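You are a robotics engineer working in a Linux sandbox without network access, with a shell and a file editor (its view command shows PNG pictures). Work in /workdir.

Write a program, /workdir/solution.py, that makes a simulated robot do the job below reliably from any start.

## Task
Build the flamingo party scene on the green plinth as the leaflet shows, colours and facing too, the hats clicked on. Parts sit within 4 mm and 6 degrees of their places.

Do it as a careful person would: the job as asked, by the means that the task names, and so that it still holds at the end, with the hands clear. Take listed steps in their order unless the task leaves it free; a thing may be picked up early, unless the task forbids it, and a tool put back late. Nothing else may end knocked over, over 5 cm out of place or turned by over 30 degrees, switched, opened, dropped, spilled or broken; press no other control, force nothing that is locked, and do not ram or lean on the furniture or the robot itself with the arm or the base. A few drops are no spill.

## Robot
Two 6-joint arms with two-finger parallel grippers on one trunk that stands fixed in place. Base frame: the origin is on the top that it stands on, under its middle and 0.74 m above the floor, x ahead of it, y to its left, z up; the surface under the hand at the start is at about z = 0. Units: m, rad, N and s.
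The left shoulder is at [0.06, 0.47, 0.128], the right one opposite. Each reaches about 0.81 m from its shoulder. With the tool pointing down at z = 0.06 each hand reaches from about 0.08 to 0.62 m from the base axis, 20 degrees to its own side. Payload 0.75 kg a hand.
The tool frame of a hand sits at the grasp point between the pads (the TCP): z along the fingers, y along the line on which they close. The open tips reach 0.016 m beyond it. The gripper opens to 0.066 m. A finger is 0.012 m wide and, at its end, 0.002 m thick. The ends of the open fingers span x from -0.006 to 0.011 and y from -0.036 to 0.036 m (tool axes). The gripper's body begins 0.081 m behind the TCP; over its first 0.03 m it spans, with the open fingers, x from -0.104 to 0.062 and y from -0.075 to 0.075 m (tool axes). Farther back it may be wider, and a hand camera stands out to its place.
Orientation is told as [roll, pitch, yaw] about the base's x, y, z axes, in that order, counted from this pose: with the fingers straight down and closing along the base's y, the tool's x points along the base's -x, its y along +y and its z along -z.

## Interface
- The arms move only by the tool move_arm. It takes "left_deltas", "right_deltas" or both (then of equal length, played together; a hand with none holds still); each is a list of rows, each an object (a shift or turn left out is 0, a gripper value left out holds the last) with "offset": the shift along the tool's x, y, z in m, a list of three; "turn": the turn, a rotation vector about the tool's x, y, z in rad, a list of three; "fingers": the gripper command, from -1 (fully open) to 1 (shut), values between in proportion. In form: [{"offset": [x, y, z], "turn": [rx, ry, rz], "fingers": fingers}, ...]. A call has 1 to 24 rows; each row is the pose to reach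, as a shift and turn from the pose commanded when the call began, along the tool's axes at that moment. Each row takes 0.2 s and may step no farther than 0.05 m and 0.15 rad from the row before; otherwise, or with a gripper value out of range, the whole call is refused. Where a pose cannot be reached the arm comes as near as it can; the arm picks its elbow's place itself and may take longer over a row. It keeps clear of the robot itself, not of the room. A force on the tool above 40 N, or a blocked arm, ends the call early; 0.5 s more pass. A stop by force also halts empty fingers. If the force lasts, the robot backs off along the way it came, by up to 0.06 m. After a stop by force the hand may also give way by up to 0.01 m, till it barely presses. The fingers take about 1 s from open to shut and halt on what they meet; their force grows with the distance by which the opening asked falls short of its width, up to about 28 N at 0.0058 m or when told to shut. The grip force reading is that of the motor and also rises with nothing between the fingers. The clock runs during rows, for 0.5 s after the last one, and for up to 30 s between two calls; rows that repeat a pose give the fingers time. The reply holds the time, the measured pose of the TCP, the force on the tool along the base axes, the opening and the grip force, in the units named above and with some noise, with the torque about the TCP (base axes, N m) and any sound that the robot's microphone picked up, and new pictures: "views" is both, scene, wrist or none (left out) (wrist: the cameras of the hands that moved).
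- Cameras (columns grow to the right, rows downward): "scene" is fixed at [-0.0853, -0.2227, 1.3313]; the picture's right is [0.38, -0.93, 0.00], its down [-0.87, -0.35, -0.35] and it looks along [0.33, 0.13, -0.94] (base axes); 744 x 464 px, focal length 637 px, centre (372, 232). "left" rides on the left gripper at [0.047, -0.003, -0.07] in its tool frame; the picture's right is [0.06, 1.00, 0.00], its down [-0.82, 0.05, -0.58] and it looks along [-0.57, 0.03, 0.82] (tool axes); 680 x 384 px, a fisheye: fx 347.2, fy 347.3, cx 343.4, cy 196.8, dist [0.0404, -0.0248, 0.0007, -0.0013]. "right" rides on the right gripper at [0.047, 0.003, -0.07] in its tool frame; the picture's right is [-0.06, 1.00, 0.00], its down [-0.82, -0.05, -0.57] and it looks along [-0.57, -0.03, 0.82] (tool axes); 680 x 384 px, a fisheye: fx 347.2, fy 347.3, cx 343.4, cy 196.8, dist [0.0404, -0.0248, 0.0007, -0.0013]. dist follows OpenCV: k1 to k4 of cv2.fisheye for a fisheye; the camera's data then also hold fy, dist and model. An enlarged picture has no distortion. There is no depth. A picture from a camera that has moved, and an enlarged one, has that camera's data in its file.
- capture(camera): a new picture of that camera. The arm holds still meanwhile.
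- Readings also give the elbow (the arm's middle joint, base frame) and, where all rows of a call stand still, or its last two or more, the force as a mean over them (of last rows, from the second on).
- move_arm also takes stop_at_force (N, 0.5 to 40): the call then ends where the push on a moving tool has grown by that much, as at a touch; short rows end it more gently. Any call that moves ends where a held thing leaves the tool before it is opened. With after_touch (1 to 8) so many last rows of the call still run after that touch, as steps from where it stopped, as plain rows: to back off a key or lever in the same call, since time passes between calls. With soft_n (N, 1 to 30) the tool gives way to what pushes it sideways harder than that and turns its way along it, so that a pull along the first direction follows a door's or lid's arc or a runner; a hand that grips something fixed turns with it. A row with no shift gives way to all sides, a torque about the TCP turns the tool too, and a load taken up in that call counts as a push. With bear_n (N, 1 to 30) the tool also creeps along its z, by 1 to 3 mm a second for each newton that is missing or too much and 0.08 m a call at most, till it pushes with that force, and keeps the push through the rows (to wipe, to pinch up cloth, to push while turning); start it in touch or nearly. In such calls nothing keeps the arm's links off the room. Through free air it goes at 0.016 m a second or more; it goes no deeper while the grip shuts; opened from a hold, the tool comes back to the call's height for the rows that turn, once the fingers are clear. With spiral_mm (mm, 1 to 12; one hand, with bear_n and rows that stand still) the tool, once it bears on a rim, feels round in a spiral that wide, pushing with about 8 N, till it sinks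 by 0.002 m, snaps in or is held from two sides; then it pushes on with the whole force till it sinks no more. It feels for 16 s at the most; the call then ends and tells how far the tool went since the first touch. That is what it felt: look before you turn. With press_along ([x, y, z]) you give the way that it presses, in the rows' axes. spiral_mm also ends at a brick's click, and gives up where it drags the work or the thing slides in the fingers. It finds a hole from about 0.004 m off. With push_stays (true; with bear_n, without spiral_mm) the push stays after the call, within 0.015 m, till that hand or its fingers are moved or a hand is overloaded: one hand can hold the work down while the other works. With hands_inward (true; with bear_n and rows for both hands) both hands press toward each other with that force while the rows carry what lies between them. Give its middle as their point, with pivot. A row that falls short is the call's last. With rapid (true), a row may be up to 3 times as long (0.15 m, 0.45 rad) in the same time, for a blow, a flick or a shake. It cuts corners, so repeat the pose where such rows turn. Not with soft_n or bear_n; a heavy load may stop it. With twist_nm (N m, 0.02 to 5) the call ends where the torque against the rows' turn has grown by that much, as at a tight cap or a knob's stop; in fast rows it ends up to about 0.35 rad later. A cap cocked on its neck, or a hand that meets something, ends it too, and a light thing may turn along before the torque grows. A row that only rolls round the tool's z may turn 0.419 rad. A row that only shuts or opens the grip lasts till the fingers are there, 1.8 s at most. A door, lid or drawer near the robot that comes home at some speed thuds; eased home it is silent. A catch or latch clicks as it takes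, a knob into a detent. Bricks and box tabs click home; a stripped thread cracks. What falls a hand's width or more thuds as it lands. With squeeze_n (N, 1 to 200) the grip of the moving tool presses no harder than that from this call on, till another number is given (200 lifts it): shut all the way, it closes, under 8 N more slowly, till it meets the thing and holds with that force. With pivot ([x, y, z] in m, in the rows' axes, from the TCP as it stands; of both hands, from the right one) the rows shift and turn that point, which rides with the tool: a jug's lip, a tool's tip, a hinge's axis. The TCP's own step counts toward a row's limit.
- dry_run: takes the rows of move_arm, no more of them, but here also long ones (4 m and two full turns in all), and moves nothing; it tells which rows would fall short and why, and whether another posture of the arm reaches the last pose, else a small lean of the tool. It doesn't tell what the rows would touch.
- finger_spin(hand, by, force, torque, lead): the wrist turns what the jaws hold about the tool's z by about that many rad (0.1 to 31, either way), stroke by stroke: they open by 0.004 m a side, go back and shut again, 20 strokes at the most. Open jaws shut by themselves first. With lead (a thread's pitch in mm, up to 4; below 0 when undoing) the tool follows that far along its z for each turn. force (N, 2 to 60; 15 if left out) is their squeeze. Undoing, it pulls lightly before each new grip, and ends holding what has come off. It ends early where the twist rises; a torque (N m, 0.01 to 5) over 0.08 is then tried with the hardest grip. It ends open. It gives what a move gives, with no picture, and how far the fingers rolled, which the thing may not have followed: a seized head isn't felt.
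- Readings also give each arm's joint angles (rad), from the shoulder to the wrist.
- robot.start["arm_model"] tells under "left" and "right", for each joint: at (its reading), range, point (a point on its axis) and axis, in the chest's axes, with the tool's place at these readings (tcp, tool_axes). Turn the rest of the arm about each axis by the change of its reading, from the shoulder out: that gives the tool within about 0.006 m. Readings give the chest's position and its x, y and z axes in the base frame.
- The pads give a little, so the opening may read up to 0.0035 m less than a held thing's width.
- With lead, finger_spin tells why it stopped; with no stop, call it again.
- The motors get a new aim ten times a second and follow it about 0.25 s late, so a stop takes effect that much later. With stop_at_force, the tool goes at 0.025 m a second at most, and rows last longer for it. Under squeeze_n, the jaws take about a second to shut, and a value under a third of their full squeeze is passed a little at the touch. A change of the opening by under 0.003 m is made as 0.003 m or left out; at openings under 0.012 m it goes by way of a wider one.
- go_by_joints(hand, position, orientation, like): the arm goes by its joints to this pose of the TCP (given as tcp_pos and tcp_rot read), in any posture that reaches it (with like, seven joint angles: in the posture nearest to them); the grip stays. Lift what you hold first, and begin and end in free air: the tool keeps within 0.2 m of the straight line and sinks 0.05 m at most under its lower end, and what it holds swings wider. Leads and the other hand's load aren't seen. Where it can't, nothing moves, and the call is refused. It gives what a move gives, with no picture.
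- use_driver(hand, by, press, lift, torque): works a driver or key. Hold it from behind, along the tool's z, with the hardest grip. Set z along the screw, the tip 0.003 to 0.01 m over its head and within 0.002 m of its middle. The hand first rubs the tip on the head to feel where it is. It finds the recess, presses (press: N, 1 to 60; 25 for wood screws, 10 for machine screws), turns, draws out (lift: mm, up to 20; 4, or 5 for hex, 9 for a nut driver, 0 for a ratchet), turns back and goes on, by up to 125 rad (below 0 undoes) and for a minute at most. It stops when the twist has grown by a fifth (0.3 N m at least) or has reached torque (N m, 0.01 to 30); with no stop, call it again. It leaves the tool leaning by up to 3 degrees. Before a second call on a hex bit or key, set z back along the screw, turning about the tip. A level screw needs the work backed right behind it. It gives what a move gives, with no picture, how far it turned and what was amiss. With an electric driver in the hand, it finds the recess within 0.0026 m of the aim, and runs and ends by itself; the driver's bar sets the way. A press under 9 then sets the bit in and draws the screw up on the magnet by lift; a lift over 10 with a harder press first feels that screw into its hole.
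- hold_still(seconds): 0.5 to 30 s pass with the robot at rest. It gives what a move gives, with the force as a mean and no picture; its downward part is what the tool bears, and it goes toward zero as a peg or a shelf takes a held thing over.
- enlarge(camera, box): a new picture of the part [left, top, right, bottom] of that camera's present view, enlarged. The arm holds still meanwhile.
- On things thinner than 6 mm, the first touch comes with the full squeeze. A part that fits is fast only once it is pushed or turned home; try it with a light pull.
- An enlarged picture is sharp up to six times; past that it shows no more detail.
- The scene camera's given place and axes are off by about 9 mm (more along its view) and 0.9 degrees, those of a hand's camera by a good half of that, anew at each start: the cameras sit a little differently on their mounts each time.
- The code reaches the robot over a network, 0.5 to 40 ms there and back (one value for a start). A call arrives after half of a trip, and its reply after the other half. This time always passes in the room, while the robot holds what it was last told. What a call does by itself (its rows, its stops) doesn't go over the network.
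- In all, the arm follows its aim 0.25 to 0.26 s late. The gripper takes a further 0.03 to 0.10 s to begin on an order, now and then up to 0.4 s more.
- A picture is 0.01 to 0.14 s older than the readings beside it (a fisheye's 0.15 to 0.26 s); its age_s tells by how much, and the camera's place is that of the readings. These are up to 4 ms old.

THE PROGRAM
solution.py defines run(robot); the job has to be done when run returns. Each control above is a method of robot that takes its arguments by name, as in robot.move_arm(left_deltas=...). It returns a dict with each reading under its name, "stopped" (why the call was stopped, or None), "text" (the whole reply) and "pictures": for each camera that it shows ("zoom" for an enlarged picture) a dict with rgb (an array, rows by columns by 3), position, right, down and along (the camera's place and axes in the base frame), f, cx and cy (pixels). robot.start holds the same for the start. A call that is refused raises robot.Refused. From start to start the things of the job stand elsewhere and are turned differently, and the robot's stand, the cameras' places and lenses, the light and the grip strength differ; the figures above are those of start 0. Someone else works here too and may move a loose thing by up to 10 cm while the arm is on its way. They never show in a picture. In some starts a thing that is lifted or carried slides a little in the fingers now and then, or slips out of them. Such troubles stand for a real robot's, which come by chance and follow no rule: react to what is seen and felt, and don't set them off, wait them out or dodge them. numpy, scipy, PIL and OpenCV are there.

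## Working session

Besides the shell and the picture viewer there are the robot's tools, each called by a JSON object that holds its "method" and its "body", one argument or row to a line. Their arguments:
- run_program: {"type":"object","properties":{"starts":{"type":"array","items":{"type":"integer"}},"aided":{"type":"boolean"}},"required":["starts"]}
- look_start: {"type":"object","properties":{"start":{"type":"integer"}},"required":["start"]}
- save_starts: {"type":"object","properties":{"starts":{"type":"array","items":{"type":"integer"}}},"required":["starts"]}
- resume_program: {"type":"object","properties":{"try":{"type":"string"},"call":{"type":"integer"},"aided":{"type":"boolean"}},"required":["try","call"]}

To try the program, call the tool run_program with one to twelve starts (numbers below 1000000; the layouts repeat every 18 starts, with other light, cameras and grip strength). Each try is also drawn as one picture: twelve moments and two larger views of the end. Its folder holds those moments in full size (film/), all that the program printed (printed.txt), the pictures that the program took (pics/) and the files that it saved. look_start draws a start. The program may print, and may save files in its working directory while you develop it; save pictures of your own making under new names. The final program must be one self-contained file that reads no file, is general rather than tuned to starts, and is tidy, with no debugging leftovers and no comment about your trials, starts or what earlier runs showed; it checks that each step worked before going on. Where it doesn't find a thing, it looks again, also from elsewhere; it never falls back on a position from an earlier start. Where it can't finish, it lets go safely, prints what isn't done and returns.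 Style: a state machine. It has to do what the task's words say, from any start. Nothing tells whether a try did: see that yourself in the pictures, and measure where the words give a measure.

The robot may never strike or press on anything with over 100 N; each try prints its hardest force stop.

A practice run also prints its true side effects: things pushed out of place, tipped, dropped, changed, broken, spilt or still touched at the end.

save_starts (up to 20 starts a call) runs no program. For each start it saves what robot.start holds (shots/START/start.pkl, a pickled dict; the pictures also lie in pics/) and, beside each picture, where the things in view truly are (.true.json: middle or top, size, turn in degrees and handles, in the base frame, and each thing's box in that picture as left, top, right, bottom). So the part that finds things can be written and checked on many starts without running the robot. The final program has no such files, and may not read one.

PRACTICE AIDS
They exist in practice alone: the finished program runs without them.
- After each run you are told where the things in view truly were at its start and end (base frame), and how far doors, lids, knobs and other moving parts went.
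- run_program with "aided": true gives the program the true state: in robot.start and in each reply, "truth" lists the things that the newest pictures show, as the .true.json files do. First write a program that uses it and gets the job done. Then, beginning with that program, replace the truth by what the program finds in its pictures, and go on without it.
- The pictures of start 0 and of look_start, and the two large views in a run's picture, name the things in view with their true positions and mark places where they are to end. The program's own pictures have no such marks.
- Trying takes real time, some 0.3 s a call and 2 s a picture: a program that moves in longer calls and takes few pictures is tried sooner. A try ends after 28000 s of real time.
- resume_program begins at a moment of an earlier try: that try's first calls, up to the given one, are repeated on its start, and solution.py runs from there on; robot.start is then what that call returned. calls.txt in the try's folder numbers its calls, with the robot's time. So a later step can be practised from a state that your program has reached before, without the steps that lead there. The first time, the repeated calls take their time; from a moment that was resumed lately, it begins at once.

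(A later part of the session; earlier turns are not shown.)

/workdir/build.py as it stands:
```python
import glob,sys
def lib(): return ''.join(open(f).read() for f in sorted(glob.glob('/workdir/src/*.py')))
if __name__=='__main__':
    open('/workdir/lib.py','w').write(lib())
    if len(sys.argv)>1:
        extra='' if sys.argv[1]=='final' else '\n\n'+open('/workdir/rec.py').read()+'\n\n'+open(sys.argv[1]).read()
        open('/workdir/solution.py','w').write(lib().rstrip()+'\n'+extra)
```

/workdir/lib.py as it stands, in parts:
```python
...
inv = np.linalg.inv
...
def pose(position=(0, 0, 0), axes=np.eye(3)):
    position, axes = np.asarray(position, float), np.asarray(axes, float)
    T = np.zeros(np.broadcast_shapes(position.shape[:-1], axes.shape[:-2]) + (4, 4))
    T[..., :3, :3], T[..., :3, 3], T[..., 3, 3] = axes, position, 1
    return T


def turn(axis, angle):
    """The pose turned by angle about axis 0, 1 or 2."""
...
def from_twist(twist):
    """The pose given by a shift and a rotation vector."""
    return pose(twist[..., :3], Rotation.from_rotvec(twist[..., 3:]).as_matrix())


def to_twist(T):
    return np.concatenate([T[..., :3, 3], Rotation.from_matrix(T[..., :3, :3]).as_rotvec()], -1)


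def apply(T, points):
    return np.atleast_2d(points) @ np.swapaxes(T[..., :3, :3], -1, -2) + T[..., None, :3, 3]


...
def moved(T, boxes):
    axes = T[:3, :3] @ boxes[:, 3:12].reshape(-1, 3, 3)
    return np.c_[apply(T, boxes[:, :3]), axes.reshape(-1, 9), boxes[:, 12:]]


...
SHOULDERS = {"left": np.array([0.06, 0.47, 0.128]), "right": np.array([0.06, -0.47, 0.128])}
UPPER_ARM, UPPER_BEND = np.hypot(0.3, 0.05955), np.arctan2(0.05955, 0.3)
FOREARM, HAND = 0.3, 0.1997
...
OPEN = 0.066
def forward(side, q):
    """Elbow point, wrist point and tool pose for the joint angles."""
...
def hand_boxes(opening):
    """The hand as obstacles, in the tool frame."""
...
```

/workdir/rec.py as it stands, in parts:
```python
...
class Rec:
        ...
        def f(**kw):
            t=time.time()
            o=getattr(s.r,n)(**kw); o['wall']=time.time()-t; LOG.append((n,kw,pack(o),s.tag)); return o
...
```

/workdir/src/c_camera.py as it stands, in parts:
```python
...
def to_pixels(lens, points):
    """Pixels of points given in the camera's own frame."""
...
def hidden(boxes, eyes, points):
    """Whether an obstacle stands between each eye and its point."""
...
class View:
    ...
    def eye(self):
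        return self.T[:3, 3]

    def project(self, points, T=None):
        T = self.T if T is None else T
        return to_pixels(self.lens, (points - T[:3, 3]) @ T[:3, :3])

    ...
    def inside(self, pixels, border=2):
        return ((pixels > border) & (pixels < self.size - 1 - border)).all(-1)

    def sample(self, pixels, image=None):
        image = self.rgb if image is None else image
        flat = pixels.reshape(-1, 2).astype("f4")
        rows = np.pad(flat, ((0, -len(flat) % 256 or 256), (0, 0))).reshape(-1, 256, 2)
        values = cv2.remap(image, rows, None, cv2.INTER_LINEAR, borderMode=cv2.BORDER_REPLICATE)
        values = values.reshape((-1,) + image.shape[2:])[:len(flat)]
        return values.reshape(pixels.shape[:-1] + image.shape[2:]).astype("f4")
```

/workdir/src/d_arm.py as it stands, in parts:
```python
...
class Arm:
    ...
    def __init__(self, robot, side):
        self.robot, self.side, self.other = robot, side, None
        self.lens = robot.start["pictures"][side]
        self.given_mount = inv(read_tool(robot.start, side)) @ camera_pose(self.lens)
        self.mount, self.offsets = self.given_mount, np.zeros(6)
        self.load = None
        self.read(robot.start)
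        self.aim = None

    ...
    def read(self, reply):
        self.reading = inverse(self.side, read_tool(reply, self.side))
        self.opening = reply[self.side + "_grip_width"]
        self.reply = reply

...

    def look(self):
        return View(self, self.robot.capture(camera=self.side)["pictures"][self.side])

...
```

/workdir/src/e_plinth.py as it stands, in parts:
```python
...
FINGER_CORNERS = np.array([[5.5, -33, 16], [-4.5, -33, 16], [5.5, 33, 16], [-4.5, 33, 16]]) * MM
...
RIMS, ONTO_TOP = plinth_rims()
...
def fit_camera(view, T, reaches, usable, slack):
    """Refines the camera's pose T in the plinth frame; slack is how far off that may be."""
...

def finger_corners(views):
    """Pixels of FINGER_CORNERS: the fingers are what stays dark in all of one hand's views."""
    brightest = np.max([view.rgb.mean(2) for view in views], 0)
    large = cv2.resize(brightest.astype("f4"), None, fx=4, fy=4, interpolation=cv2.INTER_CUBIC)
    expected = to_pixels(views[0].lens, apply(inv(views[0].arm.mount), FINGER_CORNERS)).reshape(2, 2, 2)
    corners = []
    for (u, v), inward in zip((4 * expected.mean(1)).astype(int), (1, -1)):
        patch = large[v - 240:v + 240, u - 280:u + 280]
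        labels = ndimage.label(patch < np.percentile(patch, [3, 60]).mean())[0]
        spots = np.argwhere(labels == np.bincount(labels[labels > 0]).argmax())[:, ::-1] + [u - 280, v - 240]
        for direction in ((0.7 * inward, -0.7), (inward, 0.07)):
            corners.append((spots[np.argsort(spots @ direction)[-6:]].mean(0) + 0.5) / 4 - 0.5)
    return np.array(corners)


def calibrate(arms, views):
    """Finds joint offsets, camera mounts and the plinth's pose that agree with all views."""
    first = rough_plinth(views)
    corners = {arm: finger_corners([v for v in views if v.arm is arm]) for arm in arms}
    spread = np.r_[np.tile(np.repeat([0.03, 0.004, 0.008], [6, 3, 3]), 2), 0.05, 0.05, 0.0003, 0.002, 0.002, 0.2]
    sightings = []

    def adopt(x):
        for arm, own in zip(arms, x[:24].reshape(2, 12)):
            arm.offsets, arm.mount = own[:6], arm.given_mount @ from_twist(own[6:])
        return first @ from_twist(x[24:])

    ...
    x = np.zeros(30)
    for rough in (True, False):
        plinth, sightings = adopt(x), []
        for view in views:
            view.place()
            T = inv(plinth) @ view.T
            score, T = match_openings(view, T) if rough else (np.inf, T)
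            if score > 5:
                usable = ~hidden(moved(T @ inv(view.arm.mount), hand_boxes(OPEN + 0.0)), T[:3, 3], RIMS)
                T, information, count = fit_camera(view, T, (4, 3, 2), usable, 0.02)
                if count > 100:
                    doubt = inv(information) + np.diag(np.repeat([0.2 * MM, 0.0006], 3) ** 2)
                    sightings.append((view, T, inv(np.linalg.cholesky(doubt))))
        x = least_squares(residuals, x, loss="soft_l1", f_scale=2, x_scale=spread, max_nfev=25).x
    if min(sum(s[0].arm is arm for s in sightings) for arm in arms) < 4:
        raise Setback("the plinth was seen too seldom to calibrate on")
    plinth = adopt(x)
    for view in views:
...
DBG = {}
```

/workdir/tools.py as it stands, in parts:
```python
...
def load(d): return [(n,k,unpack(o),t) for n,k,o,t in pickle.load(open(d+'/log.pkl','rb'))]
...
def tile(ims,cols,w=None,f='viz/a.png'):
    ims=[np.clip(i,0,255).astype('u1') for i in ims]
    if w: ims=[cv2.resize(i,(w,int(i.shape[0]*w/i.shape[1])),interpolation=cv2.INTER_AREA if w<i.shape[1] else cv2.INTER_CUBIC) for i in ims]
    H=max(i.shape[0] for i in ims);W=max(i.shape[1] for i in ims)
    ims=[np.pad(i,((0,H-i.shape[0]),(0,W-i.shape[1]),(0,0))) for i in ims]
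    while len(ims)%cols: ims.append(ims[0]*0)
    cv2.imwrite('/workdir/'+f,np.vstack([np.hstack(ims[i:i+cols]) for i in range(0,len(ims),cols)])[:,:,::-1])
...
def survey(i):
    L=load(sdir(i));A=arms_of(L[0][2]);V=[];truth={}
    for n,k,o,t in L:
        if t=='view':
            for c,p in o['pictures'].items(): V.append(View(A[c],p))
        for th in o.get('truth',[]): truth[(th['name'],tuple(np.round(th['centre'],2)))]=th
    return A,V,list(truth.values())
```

View /workdir/viz/a.png

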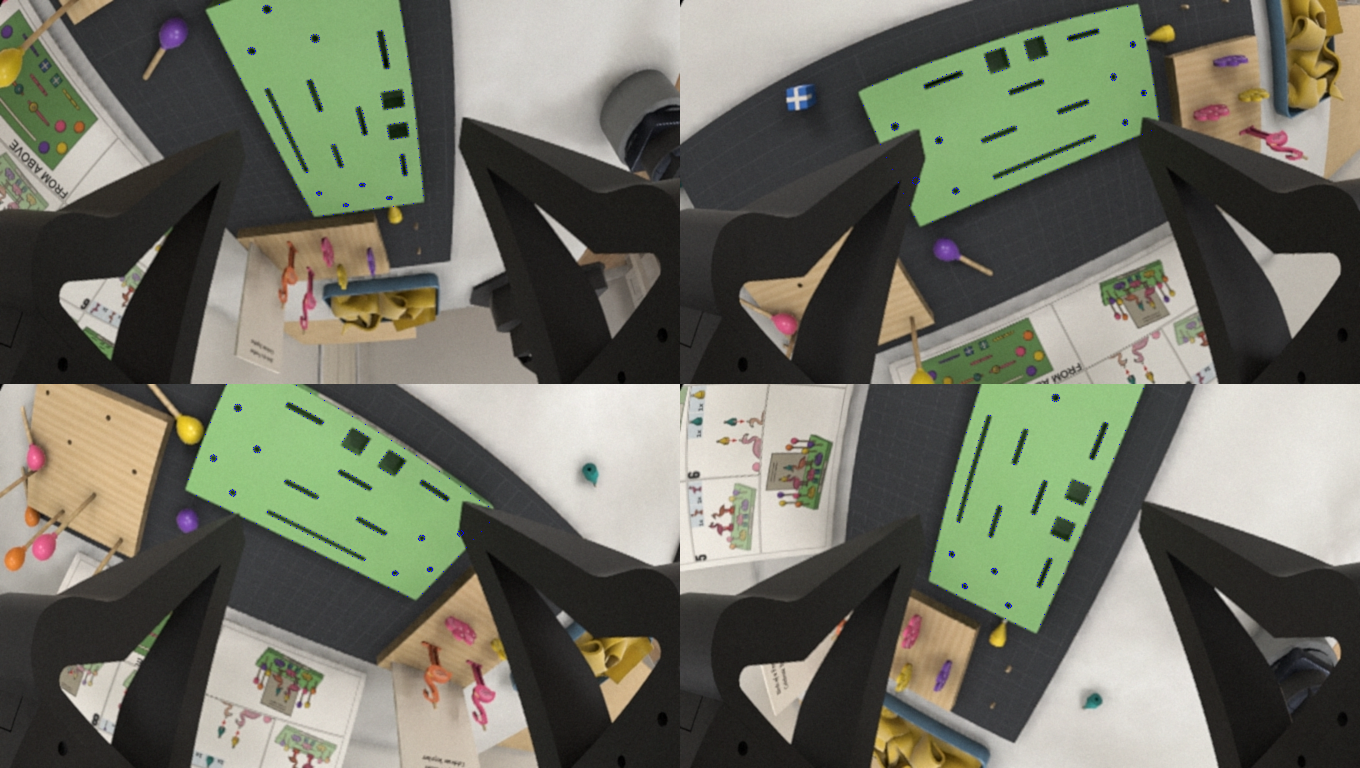

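```bash
cd /workdir && python3 - <<'EOF'
p='/workdir/src/e_plinth.py';s=open(p).read()
s=s.replace('''def finger_corners(views):
    """Pixels of FINGER_CORNERS: the fingers are what stays dark in all of one hand's views."""
    brightest = np.max([view.rgb.mean(2) for view in views], 0)
    large = cv2.resize(brightest.astype("f4"), None, fx=4, fy=4, interpolation=cv2.INTER_CUBIC)
    expected = to_pixels(views[0].lens, apply(inv(views[0].arm.mount), FINGER_CORNERS)).reshape(2, 2, 2)
''','''def find_fingers(arm, views):
    """The fingers are what stays dark in all of a hand's views. Gives FINGER_CORNERS' pixels."""
    brightest = np.max([view.rgb[..., 0] for view in views if view.arm is arm], 0).astype("f4")
    arm.blind = cv2.dilate((brightest < np.percentile(brightest, [10, 85]).mean()).astype("u1"), np.ones((5, 5)))
    large = cv2.resize(brightest, None, fx=4, fy=4, interpolation=cv2.INTER_CUBIC)
    expected = to_pixels(arm.lens, apply(inv(arm.mount), FINGER_CORNERS)).reshape(2, 2, 2)
''')
s=s.replace("{arm: finger_corners([v for v in views if v.arm is arm]) for arm in arms}","{arm: find_fingers(arm, views) for arm in arms}")
s=s.replace("""                usable = ~hidden(moved(T @ inv(view.arm.mount), hand_boxes(OPEN + 0.0)), T[:3, 3], RIMS)
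                T, information, count = fit_camera(view, T, (4, 3, 2), usable, 0.02)""","""                T, information, count = fit_camera(view, T, (4, 3, 2), view.covers(RIMS, T), 0.02)""")
open(p,'w').write(s)
p='/workdir/src/c_camera.py';s=open(p).read()
s=s.replace('''    def sample(self''','''    def covers(self, points, T=None):
        """Whether the points are in the picture and not behind the hand's own open fingers."""
        T = self.T if T is None else T
        return self.inside(self.project(points, T)) & self.arm.in_sight((points - T[:3, 3]) @ T[:3, :3])

    def sample(self''')
open(p,'w').write(s)
p='/workdir/src/d_arm.py';s=open(p).read()
s=s.replace('''    def look(self):''','''    def in_sight(self, points):
        """Whether points, given in the camera's frame, show beside the open fingers."""
        size = np.array(self.blind.shape[::-1])
        pixels = np.round(to_pixels(self.lens, points)).astype(int)
        within = pixels.clip(0, size - 1)
        return (pixels == within).all(-1) & (self.blind[within[..., 1], within[..., 0]] == 0)

    def look(self):''').replace("        self.load = None\n","        self.blind = np.zeros(self.lens[\"rgb\"].shape[:2], \"u1\")\n        self.load = None\n")
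open(p,'w').write(s)
EOF
cat > t.py <<'EOF'
from tools import *
np.set_printoptions(precision=1)
for i in range(18):
    A,V,_=survey(i);t=time.time()
    P=calibrate(list(A.values()),V);x=DBG['x'];r=DBG['res'];S=DBG['sightings']
    E=np.array([to_twist(inv(P)@v.T@inv(T)) for v,T,_ in S])
    print(i,'%.1fs'%(time.time()-t),len(S),to_twist(P)*1000,'rms %.2f'%r[30:].std(),'err at plinth',np.sqrt((E**2).mean(0))*1000,'tips',r[30:38],'\n     ',x[:12]*1000,x[12:24]*1000)
EOF
python3 t.py
```

```text
0 2.7s 25 [310.3 -45.   27.7   5.2  -2.9   7.6] rms 2.04 err at plinth [0.5 0.7 0.6 2.7 4.5 2. ] tips [ 3.9  4.4  3.7  3.5 -2.6  2.6 -2.5  2.4] 
      [ 22.1 -10.4   0.8 -41.   31.3  13.3  -7.6  -0.3   3.2  -2.   -0.7   1.5] [ 10.5  -3.4   6.5 -12.5 -12.5 -17.3  -2.5   3.7  -5.6 -10.8   7.9   0.1]
1 2.6s 24 [316.8 -44.6  27.   -3.5  -0.5   4.5] rms 1.49 err at plinth [0.3 0.5 0.4 2.1 3.5 0.9] tips [ 1.4  2.8  1.3  7.6 -2.8  4.1 -2.9  3.7] 
      [ 7.5  2.4 -2.3 -9.1 -2.4  4.1 -4.3 10.9  4.8  0.1  0.4  5.3] [ -0.7  -3.   -1.    9.7 -22.2  31.2  -2.5   2.3  13.5   5.8  -0.8  -3.2]
2 2.4s 22 [312.4 -40.1  26.1  -2.2   4.7  12.9] rms 2.06 err at plinth [0.4 0.5 0.3 1.  1.9 1.1] tips [ 1.1  6.2  1.2  6.8 -4.7  4.3 -4.7  5. ] 
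      [ 0.9 -2.6 15.6 32.7  3.8 32.8  3.8  3.   1.6  8.  -2.2  2.4] [ -2.4   2.2   0.1  38.3 -31.3 -90.6  -2.5   3.1   1.5   9.4   5.5   0.8]
3 2.6s 26 [318.1 -45.1  27.8  -3.2   0.   -6.3] rms 1.89 err at plinth [0.5 0.7 0.5 1.7 2.5 1.5] tips [ 2.4  4.8  1.5  5.2 -4.6  3.9 -4.1  4.1] 
      [-15.1  -0.    3.8  28.1 -50.8 -25.7  -3.6  -2.2  -7.1  -8.4  -2.7  -0.1] [-35.   -5.   -1.7  81.4  -7.7 -11.    2.2  -3.5   7.   -2.3   5.6   2.9]
4 2.7s 24 [313.3 -44.7  26.2  -2.4   5.1   2. ] rms 1.74 err at plinth [0.5 0.6 0.5 1.3 3.5 1.4] tips [ 0.3  4.2  0.4  3.4 -4.5  2.1 -4.3  2.5] 
      [ -5.2   7.   -3.2  17.8  -2.7 -15.9  -2.3   4.5   3.5 -11.9   2.    1.2] [ 14.   10.8  -8.9 -43.6  -0.3   4.1   0.7   4.5   4.2 -10.    7.1   7.1]
5 2.6s 25 [309.5 -43.5  27.4   0.1   1.5   7.3] rms 1.83 err at plinth [0.6 0.6 0.5 1.5 1.7 1.5] tips [ 0.4  3.8  0.3  3.6 -6.4  3.4 -6.3  3. ] 
      [ 21.9  -5.8   7.4 -43.1  25.2 -38.4  -0.3   2.7  -3.9  -6.1   8.9   7.3] [ 3.8 -2.5  3.6  0.3 -0.5 -3.2  3.7 -4.7  1.6 -4.1 -3.1 -2.3]
6 2.6s 24 [309.4 -45.9  26.9  -3.2  -4.4   3.4] rms 1.55 err at plinth [0.5 0.7 0.5 1.7 2.8 0.9] tips [ 2.   4.2  1.3  4.5 -2.5  4.3 -2.9  4.9] 
      [  1.6 -10.3  14.2  -1.3   4.5  20.7  -4.    3.6  -1.6  -1.3  -4.2   3.6] [  5.5  -3.7  -0.8 -12.   13.7 -29.    1.    4.5  -6.5  -7.1   9.7   0.4]
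7 2.6s 22 [311.5 -46.9  28.1  -1.   -4.9  -1.5] rms 1.59 err at plinth [0.5 0.6 0.3 1.3 2.7 1.1] tips [ 1.6  4.3  0.9  4.6 -3.7  3.4 -3.2  3.4] 
      [  7.2  -9.3   2.1 -30.8   1.7  22.6   4.5   1.3   5.9  -0.8  -6.   -0.6] [  2.9 -12.6  12.3 -19.3   1.4 -38.1  -2.4   3.3   3.4  -2.4   7.9   8.5]
8 2.6s 25 [312.7 -44.   27.2   2.5   0.7   9.1] rms 2.04 err at plinth [0.5 0.7 0.3 2.  1.8 1.6] tips [ 1.5  5.4  1.1  5.  -6.5  4.3 -6.7  3.2] 
      [ 25.6   0.9  -7.6 -52.6  28.6  -5.5   2.1   0.   -1.1   2.3   3.3   3.7] [ 23.1  -1.    4.7 -45.8 -32.8  12.3  -1.4   2.9   3.8   1.6   1.3   3.3]
9 2.7s 25 [312.2 -46.3  27.2   5.5   3.3   3.4] rms 2.06 err at plinth [0.4 0.7 0.4 1.8 3.6 1.1] tips [ 2.1  3.7  1.4  3.2 -6.8  2.2 -6.6  1.6] 
      [ 27.7  -7.2   1.5 -78.4   4.5  49.7  -1.9  -0.5  -0.9   2.8  -2.7   1.1] [ 14.4   3.7   3.6 -40.8 -13.1 -31.3  -4.   -0.2   0.4  -0.3  -3.2  -5. ]
10 2.8s 23 [305.2 -43.1  26.   -1.9   1.6   8.6] rms 1.77 err at plinth [0.5 0.9 0.6 1.7 3.4 0.8] tips [ 6.2  5.   5.5  3.7 -1.2  3.8 -1.4  2.7] 
      [-12.1   5.5   5.9  62.7  44.7 -15.1  -0.7   0.    7.3  10.4   9.6   2.5] [ 17.4   6.2  -4.9 -24.8  18.3  16.2  -1.9   0.8  -4.2  -1.9  -0.7   2. ]
11 2.6s 23 [306.1 -44.5  26.9   1.1   2.4  -0.7] rms 2.08 err at plinth [0.4 0.6 0.4 1.3 1.7 1.4] tips [ 1.2  7.3  0.8  7.4 -6.2  4.7 -5.9  4.7] 
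      [ -1.9  -1.2   4.7   1.   15.7 -38.   -3.9   5.2  -4.7  -5.9   8.6   6.9] [  0.5  -0.6   5.1  -6.7  25.4 -59.9   0.5  -0.7   0.4  -0.1   0.8  -0.9]
12 2.4s 24 [310.2 -45.6  26.5  -0.2   2.7  -0.1] rms 1.46 err at plinth [0.7 0.5 0.5 1.4 2.7 1.7] tips [ 2.   2.7  1.1  4.2 -3.5  1.2 -3.7  1.5] 
      [  4.3  -3.9   7.1 -20.2  -0.7 -18.9  -0.2   3.9  -5.4  -7.7   2.1  -4.9] [  8.9   8.3  -9.1 -29.   29.4 -73.1   2.8   1.4  -5.6  -6.1  -7.   -1.9]
13 2.3s 22 [264.3 -45.2  25.9  -0.9   3.    1.6] rms 1.77 err at plinth [0.5 0.5 0.4 1.9 4.4 1. ] tips [ 4.7  4.1  3.7  4.3 -0.6  3.  -0.6  3.4] 
      [-15.7   5.6  -2.2  53.9  -9.5  -0.7   6.    5.1   5.9  11.3  -2.4  -7.1] [ 16.4   8.3  -5.2 -41.  -13.  -64.6   4.4   5.    0.4  -0.1  -0.5  -5.5]
14 2.7s 26 [315.7 -44.8  26.    1.4   4.3   5.2] rms 1.49 err at plinth [0.4 0.6 0.4 1.4 2.3 0.9] tips [ 4.7  4.5  4.1  3.9 -2.   5.2 -2.2  3.6] 
      [  4.7   4.   -2.9   0.1  -2.2 -76.5  -0.3  -1.6   5.2   4.9   5.1   0.8] [  7.7   4.4   3.5 -10.3 -37.6 -23.3  -0.6  -3.3  -1.4  -7.4   5.8   0.8]
15 2.8s 23 [313.7 -47.4  27.5   1.2   0.9   1.8] rms 2.03 err at plinth [0.4 0.6 0.4 2.1 3.4 1.2] tips [ 0.8  5.9  0.5  6.1 -7.5  3.9 -7.3  3.4] 
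      [ 20.9  -0.2  -8.5 -65.2   2.4 -31.8   1.2   5.2   8.8  -7.3   4.5   3.4] [  23.9    3.3   -3.9  -76.2  -10.4 -101.5    3.3    4.7   -5.5    4.5   -4.    -8.5]
16 2.7s 24 [271.8 -43.8  26.8  -0.7  -2.4   1.4] rms 1.31 err at plinth [0.3 0.5 0.4 1.4 2.3 1.4] tips [ 0.6  3.8  0.3  4.3 -3.6  2.2 -3.1  2.4] 
      [ -4.2  -1.7   2.5  18.6 -42.8  15.6   4.7   4.7  -9.6   2.    5.7   3.9] [ -9.3  -3.5  -0.8  27.4 -38.8  76.7  -2.4   1.8  -5.2  -3.5  -0.8   3.6]
17 2.9s 25 [312.  -43.3  28.9  -0.9  -4.6   1.8] rms 1.36 err at plinth [0.3 0.6 0.4 1.5 2.  0.8] tips [ 1.9  3.2  1.3  3.1 -4.1  3.3 -4.5  3.1] 
      [ -0.9  -1.1  -5.8  12.9  24.2 -24.8   1.4  -5.4  -3.1  -3.2   6.6   5.9] [-28.5  -9.7   1.6  87.    6.3  41.6   1.8  -0.8  -1.3   7.   -6.9   1.8]
```

```bash
cd /workdir && cat > t.py <<'EOF'
from tools import *
D=[]
for i in range(18):
    A,V,_=survey(i)
    P=calibrate(list(A.values()),V);S=DBG['sightings'];d=dict(P=P,x=DBG['x'])
    for n,a in A.items():
        own=[s for s in S if s[0].arm is a];seq=[v for v in V if v.arm is a]
        dq=[v.reading-seq[seq.index(v)-1].reading if seq.index(v) else v.reading-a.reading for v,_,_ in own]
        d[n]=dict(q=np.array([s[0].reading for s in own]),T=np.array([s[1] for s in own]),L=np.array([s[2] for s in own]),dq=np.array(dq),k=[seq.index(s[0]) for s in own],
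                  corners=DBG['corners'][a],lens={k:v for k,v in a.lens.items() if k!='rgb'},M=a.given_mount,age=[s[0].lens['age_s'] for s in own])
    D.append(d)
pickle.dump(D,open('/tmp/cal.pkl','wb'))
EOF
python3 t.py; cat > t2.py <<'EOF'
from tools import *
import scipy.sparse as sp
np.set_printoptions(precision=1)
D=pickle.load(open('/tmp/cal.pkl','rb'))
def torque(side,q):
    e,w,T=forward(side,q);s=SHOULDERS[side]
    W=turn(2,q[:,0]);F=W@turn(1,q[:,1]+q[:,2]);G=F@turn(2,q[:,3])
    hand=w+.09*T[:,:3,2]-.01*T[:,:3,0];pts=[(.5,(s+e)/2),(.6,(e+w)/2),(.8,hand)]
    ax=[W[:,:3,2],W[:,:3,1],W[:,:3,1],F[:,:3,2],G[:,:3,1],T[:,:3,2]];org=[s,s,e,w,w,w];first=[0,0,1,2,2,2]
    return np.stack([sum(np.sum(np.cross(p-o,-9.8*m*Z)*a,1) for m,p in pts[f:]) for a,o,f in zip(ax,org,first)],1)
for d in D:
    for n in SHOULDERS: d[n]['tau']=torque(n,d[n]['q'])
def fit(shared,per,label):
    ns=len(shared);npa=12+len(per);N=2*npa+6
    spread=np.r_[np.tile(np.r_[np.repeat([0.04,0.004,0.006],[6,3,3]),[p[1] for p in per]],2),.05,.05,.003,.0003,.0003,.2]
    def one(d,x,g):
        G=dict(zip(shared,g));gg=lambda k:G.get(k,0.)
        P=pose([*d['P'][:2,3],.026])@turn(2,to_twist(d['P'])[5])@from_twist(x[-6:]);out=[x/spread];E=[]
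        for n,own in zip(SHOULDERS,x[:-6].reshape(2,-1)):
            a=d[n];O=dict(zip([p[0] for p in per],own[12:]));oo=lambda k:O.get(k,0.)+gg(k)
            M=a['M']@from_twist(own[6:12])
            C=FINGER_CORNERS+np.array([[gg('x1'),-gg('fy'),gg('fz')],[gg('x2'),-gg('fy'),gg('fz')],[gg('x1'),gg('fy'),gg('fz')],[gg('x2'),gg('fy'),gg('fz')]])
            out.append((to_pixels(a['lens'],apply(inv(M),C))-a['corners']).ravel()/.5)
            q=a['q']+own[:6]+a['tau']*[oo('sag%d'%j) for j in range(6)]+np.tanh(a['dq']/.02)*[oo('tr%d'%j) for j in range(6)]+np.tanh(a['tau']/.05)*[oo('bl%d'%j) for j in range(6)]+a['q']*[oo('sc%d'%j) for j in range(6)]
            q=q.T
            T=pose(SHOULDERS[n]+[0,0,oo('bz')])@turn(0,oo('bx'))@turn(1,oo('by'))@turn(2,q[0])@turn(1,q[1]+UPPER_BEND)@turn(2,oo('ur'))@pose((UPPER_ARM+oo('l1'))*Z)@turn(1,q[2]-UPPER_BEND)@pose((FOREARM+oo('l2'))*Z)@turn(2,q[3])@turn(1,q[4])@turn(2,q[5])@pose(HAND*Z)@M
            Tm=a['T'].copy();Tm[:,:3,3]*=1+gg('scale')
            e=to_twist(inv(P@Tm)@T);out.append(np.einsum('nij,nj->ni',a['L'],e).ravel());E.append(to_twist(inv(P)@T@inv(Tm)))
        return np.concatenate(out),np.vstack(E),P
    X_=[np.r_[d['x'][:12],np.zeros(len(per)),d['x'][12:24],np.zeros(len(per)+6)] for d in D];g=np.zeros(ns)
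    for it in range(5):
        H=np.eye(ns)*1e3;b=g*1e3;st=[]
        for d,x in zip(D,X_):
            r=one(d,x,g)[0];J=np.stack([one(d,x+e,g)[0]-r for e in 1e-6*np.eye(N)],1)/1e-6
            K=np.stack([one(d,x,g+e)[0]-r for e in 1e-6*np.eye(ns)],1)/1e-6;w=1/(1+(r/3)**2)
            A=inv(J.T*w@J);B=J.T*w@K;c=J.T*w@r;H+=K.T*w@K-B.T@A@B;b+=K.T*w@r-B.T@A@c;st.append((A,B,c))
        dg=-np.linalg.solve(H,b);g=g+dg;X_=[x-A@(c+B@dg) for x,(A,B,c) in zip(X_,st)]
    R=[one(d,x,g) for d,x in zip(D,X_)];r=np.concatenate([a[0] for a in R]);E=np.vstack([a[1] for a in R]);P=np.array([to_twist(a[2]) for a in R])*1000;P[[13,16],0]+=50
    print(label,'cost %.0f'%(9*np.log1p((r/3)**2)).sum(),'E',np.sqrt((E**2).mean(0))*1000,'plinth',P.mean(0),P.std(0))
    print('   ',' '.join('%s %.1f(%.1f)'%(k,v*1000,s*1000) for k,v,s in zip(shared,g,np.sqrt(np.diag(inv(H))))))
    Xa=np.array([x[:-6].reshape(2,-1) for x in X_]).reshape(36,-1)*1000;print('    mean',Xa.mean(0),'\n    sd',Xa.std(0))
    return X_,R,P
F=['x1','x2','fz']
if __name__=='__main__':
    fit(F,[],'base')
    fit(F+['sag1','sag2','sag3','sag4'],[],'sag')
    fit(F+['sag1','sag2','sag3','sag4']+['tr%d'%j for j in range(6)],[],'sag+trail')
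    fit(F+['sag1','sag2','sag3','sag4','bl3','bl4','bl5','scale','fy']+['tr%d'%j for j in range(6)],[],'sag+trail+bl')
EOF
time python3 t2.py
```

```text
base cost 4627 E [0.4 0.7 0.6 1.6 3.  1.3] plinth [312.4 -44.7  26.7   0.1  -0.3   3.4] [3.8 1.6 1.1 0.8 1.2 4.5]
    x1 2.6(0.0) x2 2.9(0.0) fz -1.0(0.1)
    mean [  4.6   0.3  -1.   -6.4   0.  -12.7  -0.3   0.8   0.4  -2.5   2.3   0.6] 
    sd [14.6  6.2  5.6 40.8 22.2 41.   3.1  3.4  5.1  6.   5.8  4.5]
sag cost 4582 E [0.4 0.7 0.6 1.6 3.  1.3] plinth [312.5 -44.7  27.4   0.1  -0.3   3.4] [3.8 1.6 1.1 0.8 1.3 4.5]
    x1 2.7(0.0) x2 2.9(0.0) fz -1.6(0.1) sag1 -0.1(0.0) sag2 0.5(0.6) sag3 -3.4(0.5) sag4 -1.2(1.0)
    mean [  4.6   0.9  -3.4  -6.4   0.4 -12.6  -0.3   1.1  -0.1  -2.2   2.3   0.6] 
    sd [14.6  6.2  5.5 40.8 22.2 41.   3.1  3.4  5.1  6.   5.8  4.5]
sag+trail cost 4482 E [0.5 0.7 0.6 1.5 3.  1.3] plinth [312.4 -44.7  27.2   0.1  -0.3   3.2] [3.8 1.6 1.2 0.8 1.3 4.4]
    x1 2.7(0.0) x2 2.9(0.0) fz -1.5(0.1) sag1 -0.1(0.0) sag2 0.2(0.6) sag3 -3.3(0.5) sag4 -1.4(1.0) tr0 -0.2(0.0) tr1 -0.0(0.1) tr2 -0.2(0.1) tr3 -0.3(0.0) tr4 -0.1(0.1) tr5 -0.2(0.0)
    mean [  4.5   0.9  -1.7  -6.3  -0.2 -12.6  -0.3   1.1  -0.1  -2.3   2.3   0.6] 
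    sd [14.6  6.2  5.5 40.8 22.2 41.   3.1  3.4  5.1  6.   5.7  4.5]
sag+trail+bl cost 4446 E [0.5 0.6 0.5 1.5 3.  1.3] plinth [312.3 -44.7  26.8   0.1  -0.4   3.3] [3.8 1.6 1.2 0.8 1.3 4.4]
    x1 2.3(0.2) x2 2.4(0.2) fz -0.4(0.5) sag1 -0.1(0.0) sag2 0.5(0.6) sag3 0.1(0.9) sag4 -3.2(1.2) bl3 -0.6(0.1) bl4 0.4(0.2) bl5 -1.0(0.5) scale 0.6(0.1) fy 0.4(0.2) tr0 -0.2(0.0) tr1 0.1(0.1) tr2 -0.1(0.1) tr3 -0.4(0.0) tr4 -0.1(0.1) tr5 -0.2(0.1)
    mean [  4.5   0.4  -1.4  -6.4  -1.1 -12.7  -0.3   1.    0.   -2.2   2.3   0.6] 
    sd [14.6  6.2  5.5 40.8 22.2 40.9  3.1  3.4  5.1  6.   5.7  4.5]
real	0m11.492s
user	0m11.646s
sys	0m0.019s
```

```bash
cd /workdir && cat > t3.py <<'EOF'
from t2 import *
F=['x1','x2','fz','fy','scale']
fit(F,[],'base')
fit(F,[('ur',.02)],'ur')
fit(F,[('bx',.01),('by',.01)],'basetilt')
fit(F,[('l1',.003),('l2',.003)],'len')
fit(F,[('sc%d'%j,.01) for j in range(6)],'sc')
fit(F,[('sag%d'%j,.01) for j in range(1,5)],'sag')
fit(F,[('bl%d'%j,.003) for j in range(3,6)],'bl')
fit(F,[('tr%d'%j,.001) for j in range(6)],'tr')
X_,R,P=fit(F+['l1','l2','ur','bx','by']+['sc%d'%j for j in range(6)],[],'sharedlen')
print(P)
EOF
time python3 t3.py | grep -v mean
```

```text
base cost 4571 E [0.5 0.7 0.5 1.6 3.  1.3] plinth [312.5 -44.6  26.6   0.1  -0.4   3.5] [3.8 1.6 1.1 0.8 1.3 4.5]
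    x1 2.3(0.2) x2 2.4(0.2) fz -0.1(0.4) fy 0.4(0.2) scale 1.1(0.1)
    sd [14.6  6.3  5.6 40.8 22.1 41.   3.1  3.4  5.1  6.   5.7  4.5]
ur cost 4525 E [0.5 0.6 0.5 1.6 2.9 1.3] plinth [312.5 -44.7  26.7   0.1  -0.4   3.4] [3.8 1.6 1.1 0.8 1.3 4.4]
    x1 2.3(0.2) x2 2.5(0.2) fz -0.2(0.4) fy 0.3(0.2) scale 1.1(0.1)
    sd [14.7  6.3  5.6 40.8 22.1 41.   3.1  3.4  5.1  6.   5.8  4.5  1.3]
basetilt cost 3726 E [0.4 0.6 0.5 1.4 2.1 1.3] plinth [312.4 -44.8  26.5  -0.    0.    3.4] [3.8 1.8 1.  0.1 0.  4.6]
    x1 2.2(0.2) x2 2.3(0.2) fz 0.1(0.4) fy 0.5(0.2) scale 0.9(0.1)
    sd [14.3  7.   5.7 39.8 22.1 41.   3.2  3.4  5.2  6.1  5.6  4.5  2.7  5.5]
len cost 4308 E [0.4 0.7 0.5 1.5 2.9 1.3] plinth [312.5 -44.7  26.3   0.2  -0.4   3.4] [3.8 1.6 0.8 0.8 1.4 4.3]
    x1 2.1(0.2) x2 2.2(0.3) fz 0.3(0.4) fy 0.5(0.2) scale 0.7(0.1)
    sd [14.3  5.7  5.3 40.7 22.2 41.   3.2  3.4  5.2  6.   5.7  4.5  0.5  0.8]
sc cost 3963 E [0.4 0.6 0.5 1.5 3.  1.3] plinth [312.5 -44.6  26.8   0.1  -0.4   3.4] [3.8 1.8 1.3 0.6 1.3 4.4]
    x1 2.1(0.2) x2 2.2(0.3) fz -0.0(0.5) fy 0.5(0.2) scale 0.7(0.2)
    sd [15.   7.   7.8 40.9 22.2 40.9  3.1  3.4  5.1  5.9  5.7  4.5  1.7  1.8  1.8  1.7  1.3  0.7]
sag cost 4260 E [0.4 0.6 0.5 1.5 3.  1.3] plinth [312.5 -44.6  27.1   0.1  -0.4   3.6] [3.8 1.6 1.1 0.8 1.3 4.4]
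    x1 2.4(0.2) x2 2.6(0.3) fz -0.8(0.5) fy 0.3(0.2) scale 1.0(0.1)
    sd [14.3  7.7 14.4 40.8 22.2 40.9  3.1  3.4  5.1  6.1  5.7  4.5  0.4  3.6  3.   4.7]
bl cost 4397 E [0.4 0.6 0.5 1.6 2.9 1.3] plinth [312.5 -44.7  26.7   0.   -0.4   3.4] [3.8 1.7 1.2 0.6 1.3 4.5]
    x1 2.2(0.2) x2 2.3(0.2) fz -0.1(0.4) fy 0.4(0.2) scale 0.9(0.1)
    sd [14.6  6.3  5.3 40.9 22.1 40.9  3.1  3.4  5.1  6.   5.7  4.6  0.5  0.5  2.1]
tr cost 4137 E [0.4 0.6 0.5 1.5 2.9 1.2] plinth [312.3 -44.6  26.4   0.1  -0.4   3.3] [3.9 1.6 1.3 0.7 1.2 4.4]
    x1 2.2(0.2) x2 2.3(0.2) fz 0.2(0.4) fy 0.4(0.2) scale 1.0(0.1)
    sd [14.5  6.7  5.6 40.9 22.2 40.9  3.1  3.4  5.1  5.9  5.7  4.6  0.3  0.5  0.4  0.3  0.4  0.3]
sharedlen cost 4498 E [0.4 0.7 0.5 1.6 2.9 1.3] plinth [312.6 -44.8  27.   -0.1  -0.2   3.2] [3.8 1.6 1.1 0.7 1.1 4.5]
    x1 2.0(0.2) x2 2.1(0.2) fz 0.0(0.5) fy 0.5(0.2) scale 0.5(0.2) l1 -0.0(0.2) l2 -0.0(0.1) ur 0.6(0.2) bx -1.5(0.3) by 0.6(0.2) sc0 -0.1(0.2) sc1 -1.3(0.7) sc2 -1.1(0.6) sc3 1.6(0.4) sc4 -0.3(0.4) sc5 -0.1(0.1)
    sd [14.5  6.2  5.6 40.8 22.  41.1  3.1  3.4  5.1  6.   5.8  4.5]
[[309.8 -45.4  28.    1.4  -0.5   7.5]
 [316.5 -44.5  27.   -1.2  -0.2   3.6]
 [313.4 -40.1  27.   -0.6   0.8  12.8]
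 [317.8 -44.9  27.8  -1.4  -0.2  -6.6]
 [314.1 -44.7  25.6  -0.3   0.9   1.4]
 [309.5 -43.8  27.    0.    0.1   7.8]
 [308.8 -45.3  26.6  -1.   -1.6   3.2]
 [311.  -46.8  27.5  -0.1  -1.8  -1.3]
 [312.6 -44.4  28.3   0.2   0.1   9.6]
 [312.6 -47.1  27.9   1.3   0.2   3.9]
 [305.8 -43.   25.   -0.5   0.1   7. ]
 [306.5 -45.1  28.1   0.2   0.3  -1. ]
 [310.6 -46.2  26.3  -0.1   0.2  -1.3]
 [314.8 -44.7  25.1  -0.2   0.4   0.9]
 [316.  -45.   25.4   0.2   1.8   4.8]
 [313.9 -47.6  28.4   0.    0.    2.1]
 [321.4 -43.8  26.1  -0.1  -0.6   1.6]
 [311.5 -43.3  28.2  -0.2  -3.2   1.6]]
real	0m26.878s
user	0m26.950s
sys	0m0.056s
```

```bash
cd /workdir && sed -i "s/SHOULDERS\[n\]+\[0,0,oo('bz')\]/SHOULDERS[n]+[oo('px'),oo('py'),oo('bz')]/" t2.py && cat > t3.py <<'EOF'
from t2 import *
F=['x1','x2','fz','fy','scale'];B=[('bx',.01),('by',.01)]
X_,R,P=fit(F,B,'basetilt')
for x,p in zip(X_,P):
    a=x[:-6].reshape(2,-1)*1000;print(a[0,[0,1,2,12,13]],a[1,[0,1,2,12,13]],p)
fit(F,B+[('px',.004),('py',.004),('bz',.004)],'basepos')
fit(F,B+[('ur',.02)],'ur')
fit(F,B+[('l1',.003),('l2',.003)],'len')
fit(F,B+[('sc%d'%j,.01) for j in range(6)],'sc')
fit(F,B+[('sag%d'%j,.01) for j in range(1,5)],'sag')
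fit(F,B+[('bl%d'%j,.003) for j in range(3,6)],'bl')
fit(F+['tr%d'%j for j in range(6)]+['sag%d'%j for j in range(1,5)],B,'tr')
EOF
time python3 t3.py | grep -v mean
```

```text
basetilt cost 3726 E [0.4 0.6 0.5 1.4 2.1 1.3] plinth [312.4 -44.8  26.5  -0.    0.    3.4] [3.8 1.8 1.  0.1 0.  4.6]
    x1 2.2(0.2) x2 2.3(0.2) fz 0.1(0.4) fy 0.5(0.2) scale 0.9(0.1)
    sd [14.3  7.   5.7 39.8 22.1 41.   3.2  3.4  5.2  6.1  5.6  4.5  2.7  5.5]
[21.4 -9.8 -1.2 -4.8 10.6] [ 9.9  3.9  2.1 -0.1 -5.7] [310.1 -45.4  27.1   0.   -0.    7.3]
[ 6.9  6.9 -3.8  0.3 -6.5] [  0.5 -10.5  -3.3  -4.   10.3] [315.8 -44.2  26.3   0.   -0.    4.9]
[ 1.6  0.  13.9 -1.3 -6.8] [-1.7  3.1  0.3  2.  -4.2] [312.9 -39.9  27.3  -0.3   0.   13.7]
[-14.9  -0.7   2.2   2.6  -2.4] [-34.9  -7.   -2.5   1.6   5.3] [317.8 -44.7  27.2  -0.    0.   -6.2]
[-5.4 15.  -5.3 -4.4 -7.4] [14.3  4.8 -8.8 -5.2 -0.3] [313.7 -44.7  25.8  -0.2   0.    2.5]
[21.6  0.   6.  -4.7 -3.6] [ 3.9 -7.3  1.6 -4.3  3.2] [309.6 -44.   26.8   0.1   0.    7.8]
[ 1.4 -5.7 11.2 -1.6  2. ] [ 5.9 -4.5 -2.9  1.   9.8] [308.6 -45.5  25.3  -0.2  -0.    3.2]
[ 7.1 -2.8 -1.2 -3.3  3.4] [  3.1 -17.2   8.2  -4.6  11.3] [311.  -47.1  26.1   0.1  -0.   -1.5]
[25.4  4.  -8.7 -6.1  0.3] [23.1 -1.6  1.6 -2.7 -0.7] [312.7 -44.7  27.8  -0.    0.    9.3]
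[27.5 -8.6  0.7 -4.1  4. ] [13.6  5.3  1.3 -3.8 -9.4] [312.6 -47.   28.    0.    0.    3.4]
[-12.4   9.    5.   -0.   -5.4] [17.9  4.5 -6.7 -1.6  3.5] [305.1 -42.6  24.8  -0.1  -0.    8.5]
[-2.2  3.2  2.4 -5.7 -2.2] [-0.4 -1.8  2.6 -2.3 -1.8] [306.5 -45.2  28.    0.    0.   -1.2]
[ 3.9 -2.8  3.6  0.5 -0.3] [  8.4   3.1 -11.   -6.3   1.1] [310.3 -46.1  25.9  -0.2  -0.   -0.7]
[-16.4  11.9  -3.1  -4.   -4.4] [16.9 11.7 -7.8  0.4 -2.9] [314.7 -44.6  25.2  -0.1   0.    1.3]
[ 4.   5.6 -3.  -1.7 -2.3] [ 7.3  5.5  1.9 -1.7 -4.9] [316.  -45.   25.7   0.1   0.    4.8]
[ 20.6   6.4 -10.5  -6.9  -2.3] [23.7 -3.9 -5.8 -6.7  3.8] [313.8 -48.   27.9  -0.1   0.    1.7]
[-4.9 -0.1  0.5 -0.   3.4] [-8.3 -5.2 -4.9 -3.5  5.9] [321.2 -43.8  25.2  -0.   -0.    1.6]
[-1.2 -1.9 -6.9  1.6  5.8] [-28.4 -10.3   0.2   0.5   8. ] [311.1 -43.2  26.6   0.1  -0.    1.8]
basepos cost 3214 E [0.4 0.6 0.4 1.3 2.  1.2] plinth [312.4 -44.9  26.1   0.   -0.    3.2] [3.8 1.8 0.4 0.  0.  4.3]
    x1 2.3(0.2) x2 2.5(0.3) fz -0.1(0.5) fy 0.3(0.2) scale 1.3(0.2)
    sd [13.4  6.   5.7 39.8 22.1 41.   3.2  3.4  5.1  6.1  5.6  4.5  3.3  5.4  0.2  1.1  0.7]
ur cost 3704 E [0.4 0.6 0.5 1.4 2.1 1.3] plinth [312.4 -44.8  26.5  -0.    0.    3.4] [3.8 1.8 1.  0.1 0.  4.6]
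    x1 2.2(0.2) x2 2.4(0.2) fz 0.0(0.4) fy 0.4(0.2) scale 0.9(0.1)
    sd [14.5  7.1  5.6 39.8 22.1 41.   3.1  3.4  5.2  6.   5.7  4.5  2.8  5.5  1.1]
len cost 3415 E [0.4 0.6 0.5 1.3 2.  1.3] plinth [312.4 -44.8  26.2  -0.1   0.    3.5] [3.8 1.6 0.7 0.1 0.  4.4]
    x1 2.0(0.2) x2 2.1(0.3) fz 0.4(0.4) fy 0.6(0.2) scale 0.6(0.1)
    sd [14.   6.3  5.4 39.6 22.1 41.   3.2  3.4  5.2  6.1  5.6  4.5  3.   5.6  0.5  0.9]
sc cost 3090 E [0.3 0.6 0.4 1.4 2.  1.3] plinth [312.4 -44.8  26.8  -0.1   0.    3.3] [3.8 1.8 1.2 0.1 0.  4.5]
    x1 2.3(0.2) x2 2.4(0.3) fz -0.3(0.5) fy 0.4(0.2) scale 0.6(0.2)
    sd [14.5  7.3  7.6 39.6 22.1 41.   3.2  3.4  5.1  6.   5.7  4.5  3.4  5.3  1.7  1.8  2.   1.5  1.5  0.7]
sag cost 3413 E [0.4 0.6 0.4 1.4 2.1 1.3] plinth [312.4 -44.7  27.   -0.1   0.    3.6] [3.8 1.7 1.  0.1 0.  4.5]
    x1 2.6(0.2) x2 2.8(0.3) fz -1.0(0.5) fy 0.2(0.2) scale 0.8(0.1)
    sd [14.   8.  14.3 39.6 22.2 41.   3.1  3.4  5.1  6.1  5.6  4.5  3.   5.3  0.4  3.5  2.2  4.2]
bl cost 3560 E [0.4 0.6 0.5 1.4 2.1 1.2] plinth [312.4 -44.8  26.7  -0.1   0.    3.5] [3.8 1.8 1.2 0.1 0.  4.6]
    x1 2.3(0.2) x2 2.4(0.3) fz -0.2(0.4) fy 0.4(0.2) scale 0.8(0.1)
    sd [14.3  6.6  5.4 39.8 22.  41.   3.2  3.4  5.1  6.   5.6  4.5  3.   5.4  0.4  0.6  2. ]
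tr cost 3616 E [0.4 0.6 0.5 1.3 2.  1.2] plinth [312.3 -44.8  27.1  -0.1   0.    3.3] [3.8 1.8 1.  0.1 0.  4.5]
    x1 2.3(0.2) x2 2.4(0.2) fz -0.6(0.4) fy 0.4(0.2) scale 0.6(0.1) tr0 -0.2(0.0) tr1 0.1(0.1) tr2 -0.1(0.1) tr3 -0.3(0.0) tr4 -0.1(0.1) tr5 -0.2(0.0) sag1 -0.1(0.0) sag2 0.3(0.6) sag3 -3.5(0.6) sag4 -1.7(1.0)
    sd [14.3  7.1  5.6 39.9 22.1 41.   3.2  3.4  5.2  6.1  5.6  4.5  2.8  5.4]
real	0m24.758s
user	0m24.886s
sys	0m0.053s
```

```bash
cd /workdir && python3 - <<'EOF'
s=open('t2.py').read()
s=s.replace("1+gg('scale')","1+oo('scale')").replace("            q=q.T\n","            q=q+np.sin(a['q']*K)*[oo('s%d'%j) for j in range(6)]+np.cos(a['q']*K)*[oo('c%d'%j) for j in range(6)];q=q.T\n").replace("def fit(shared,per,label):","def fit(shared,per,label,K=1):")
s=s.replace("@turn(1,q[1]+UPPER_BEND)","@turn(0,oo('ax1'))@turn(1,q[1]+UPPER_BEND)").replace("@turn(1,q[2]-UPPER_BEND)","@turn(0,oo('ax2'))@turn(1,q[2]-UPPER_BEND)").replace("@turn(1,q[4])","@turn(0,oo('ax4'))@turn(1,q[4])@turn(0,oo('ax5'))")
open('t2.py','w').write(s)
EOF
cat > t3.py <<'EOF'
from t2 import *
F=['x1','x2','fz','fy','scale'];B=[('bx',.01),('by',.01)]
fit(F,[('scale',.005)],'scale')
fit(F,[('ax1',.01)],'ax1')
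fit(F,[('ax1',.01),('ax2',.01),('ax4',.01),('ax5',.01)],'ax')
E=lambda js,s:[(c+str(j),s) for j in js for c in 'sc']
for K in (1,2): fit(F,E(range(6),.005),'ecc%d'%K,K)
fit(F,B+[('px',.004),('py',.004),('bz',.004),('scale',.005)],'basepos+scale')
X_,R,P=fit(F,B+E(range(6),.003),'B+ecc')
d=D[0]
for k,(e) in zip(d['left']['k']+d['right']['k'],R[0][1]): print(k,e*1000)
print(np.sqrt(np.diag(inv(d['left']['L'][0].T@d['left']['L'][0])))*1000)
EOF
time python3 t3.py | grep -v "  mean"
```

```text
Traceback (most recent call last):
  File "/workdir/t3.py", line 3, in <module>
    fit(F,[('scale',.005)],'scale')
    ~~~^^^^^^^^^^^^^^^^^^^^^^^^^^^^
  File "/workdir/t2.py", line 34, in fit
    r=one(d,x,g)[0];J=np.stack([one(d,x+e,g)[0]-r for e in 1e-6*np.eye(N)],1)/1e-6
      ~~~^^^^^^^
  File "/workdir/t2.py", line 25, in one
    q=q+np.sin(a['q']*K)*[oo('s%d'%j) for j in range(6)]+np.cos(a['q']*K)*[oo('c%d'%j) for j in range(6)];q=q.T
               ~~~~~~^~
ValueError: operands could not be broadcast together with shapes (11,6) (198,5) 

real	0m0.389s
user	0m0.570s
sys	0m0.026s
```

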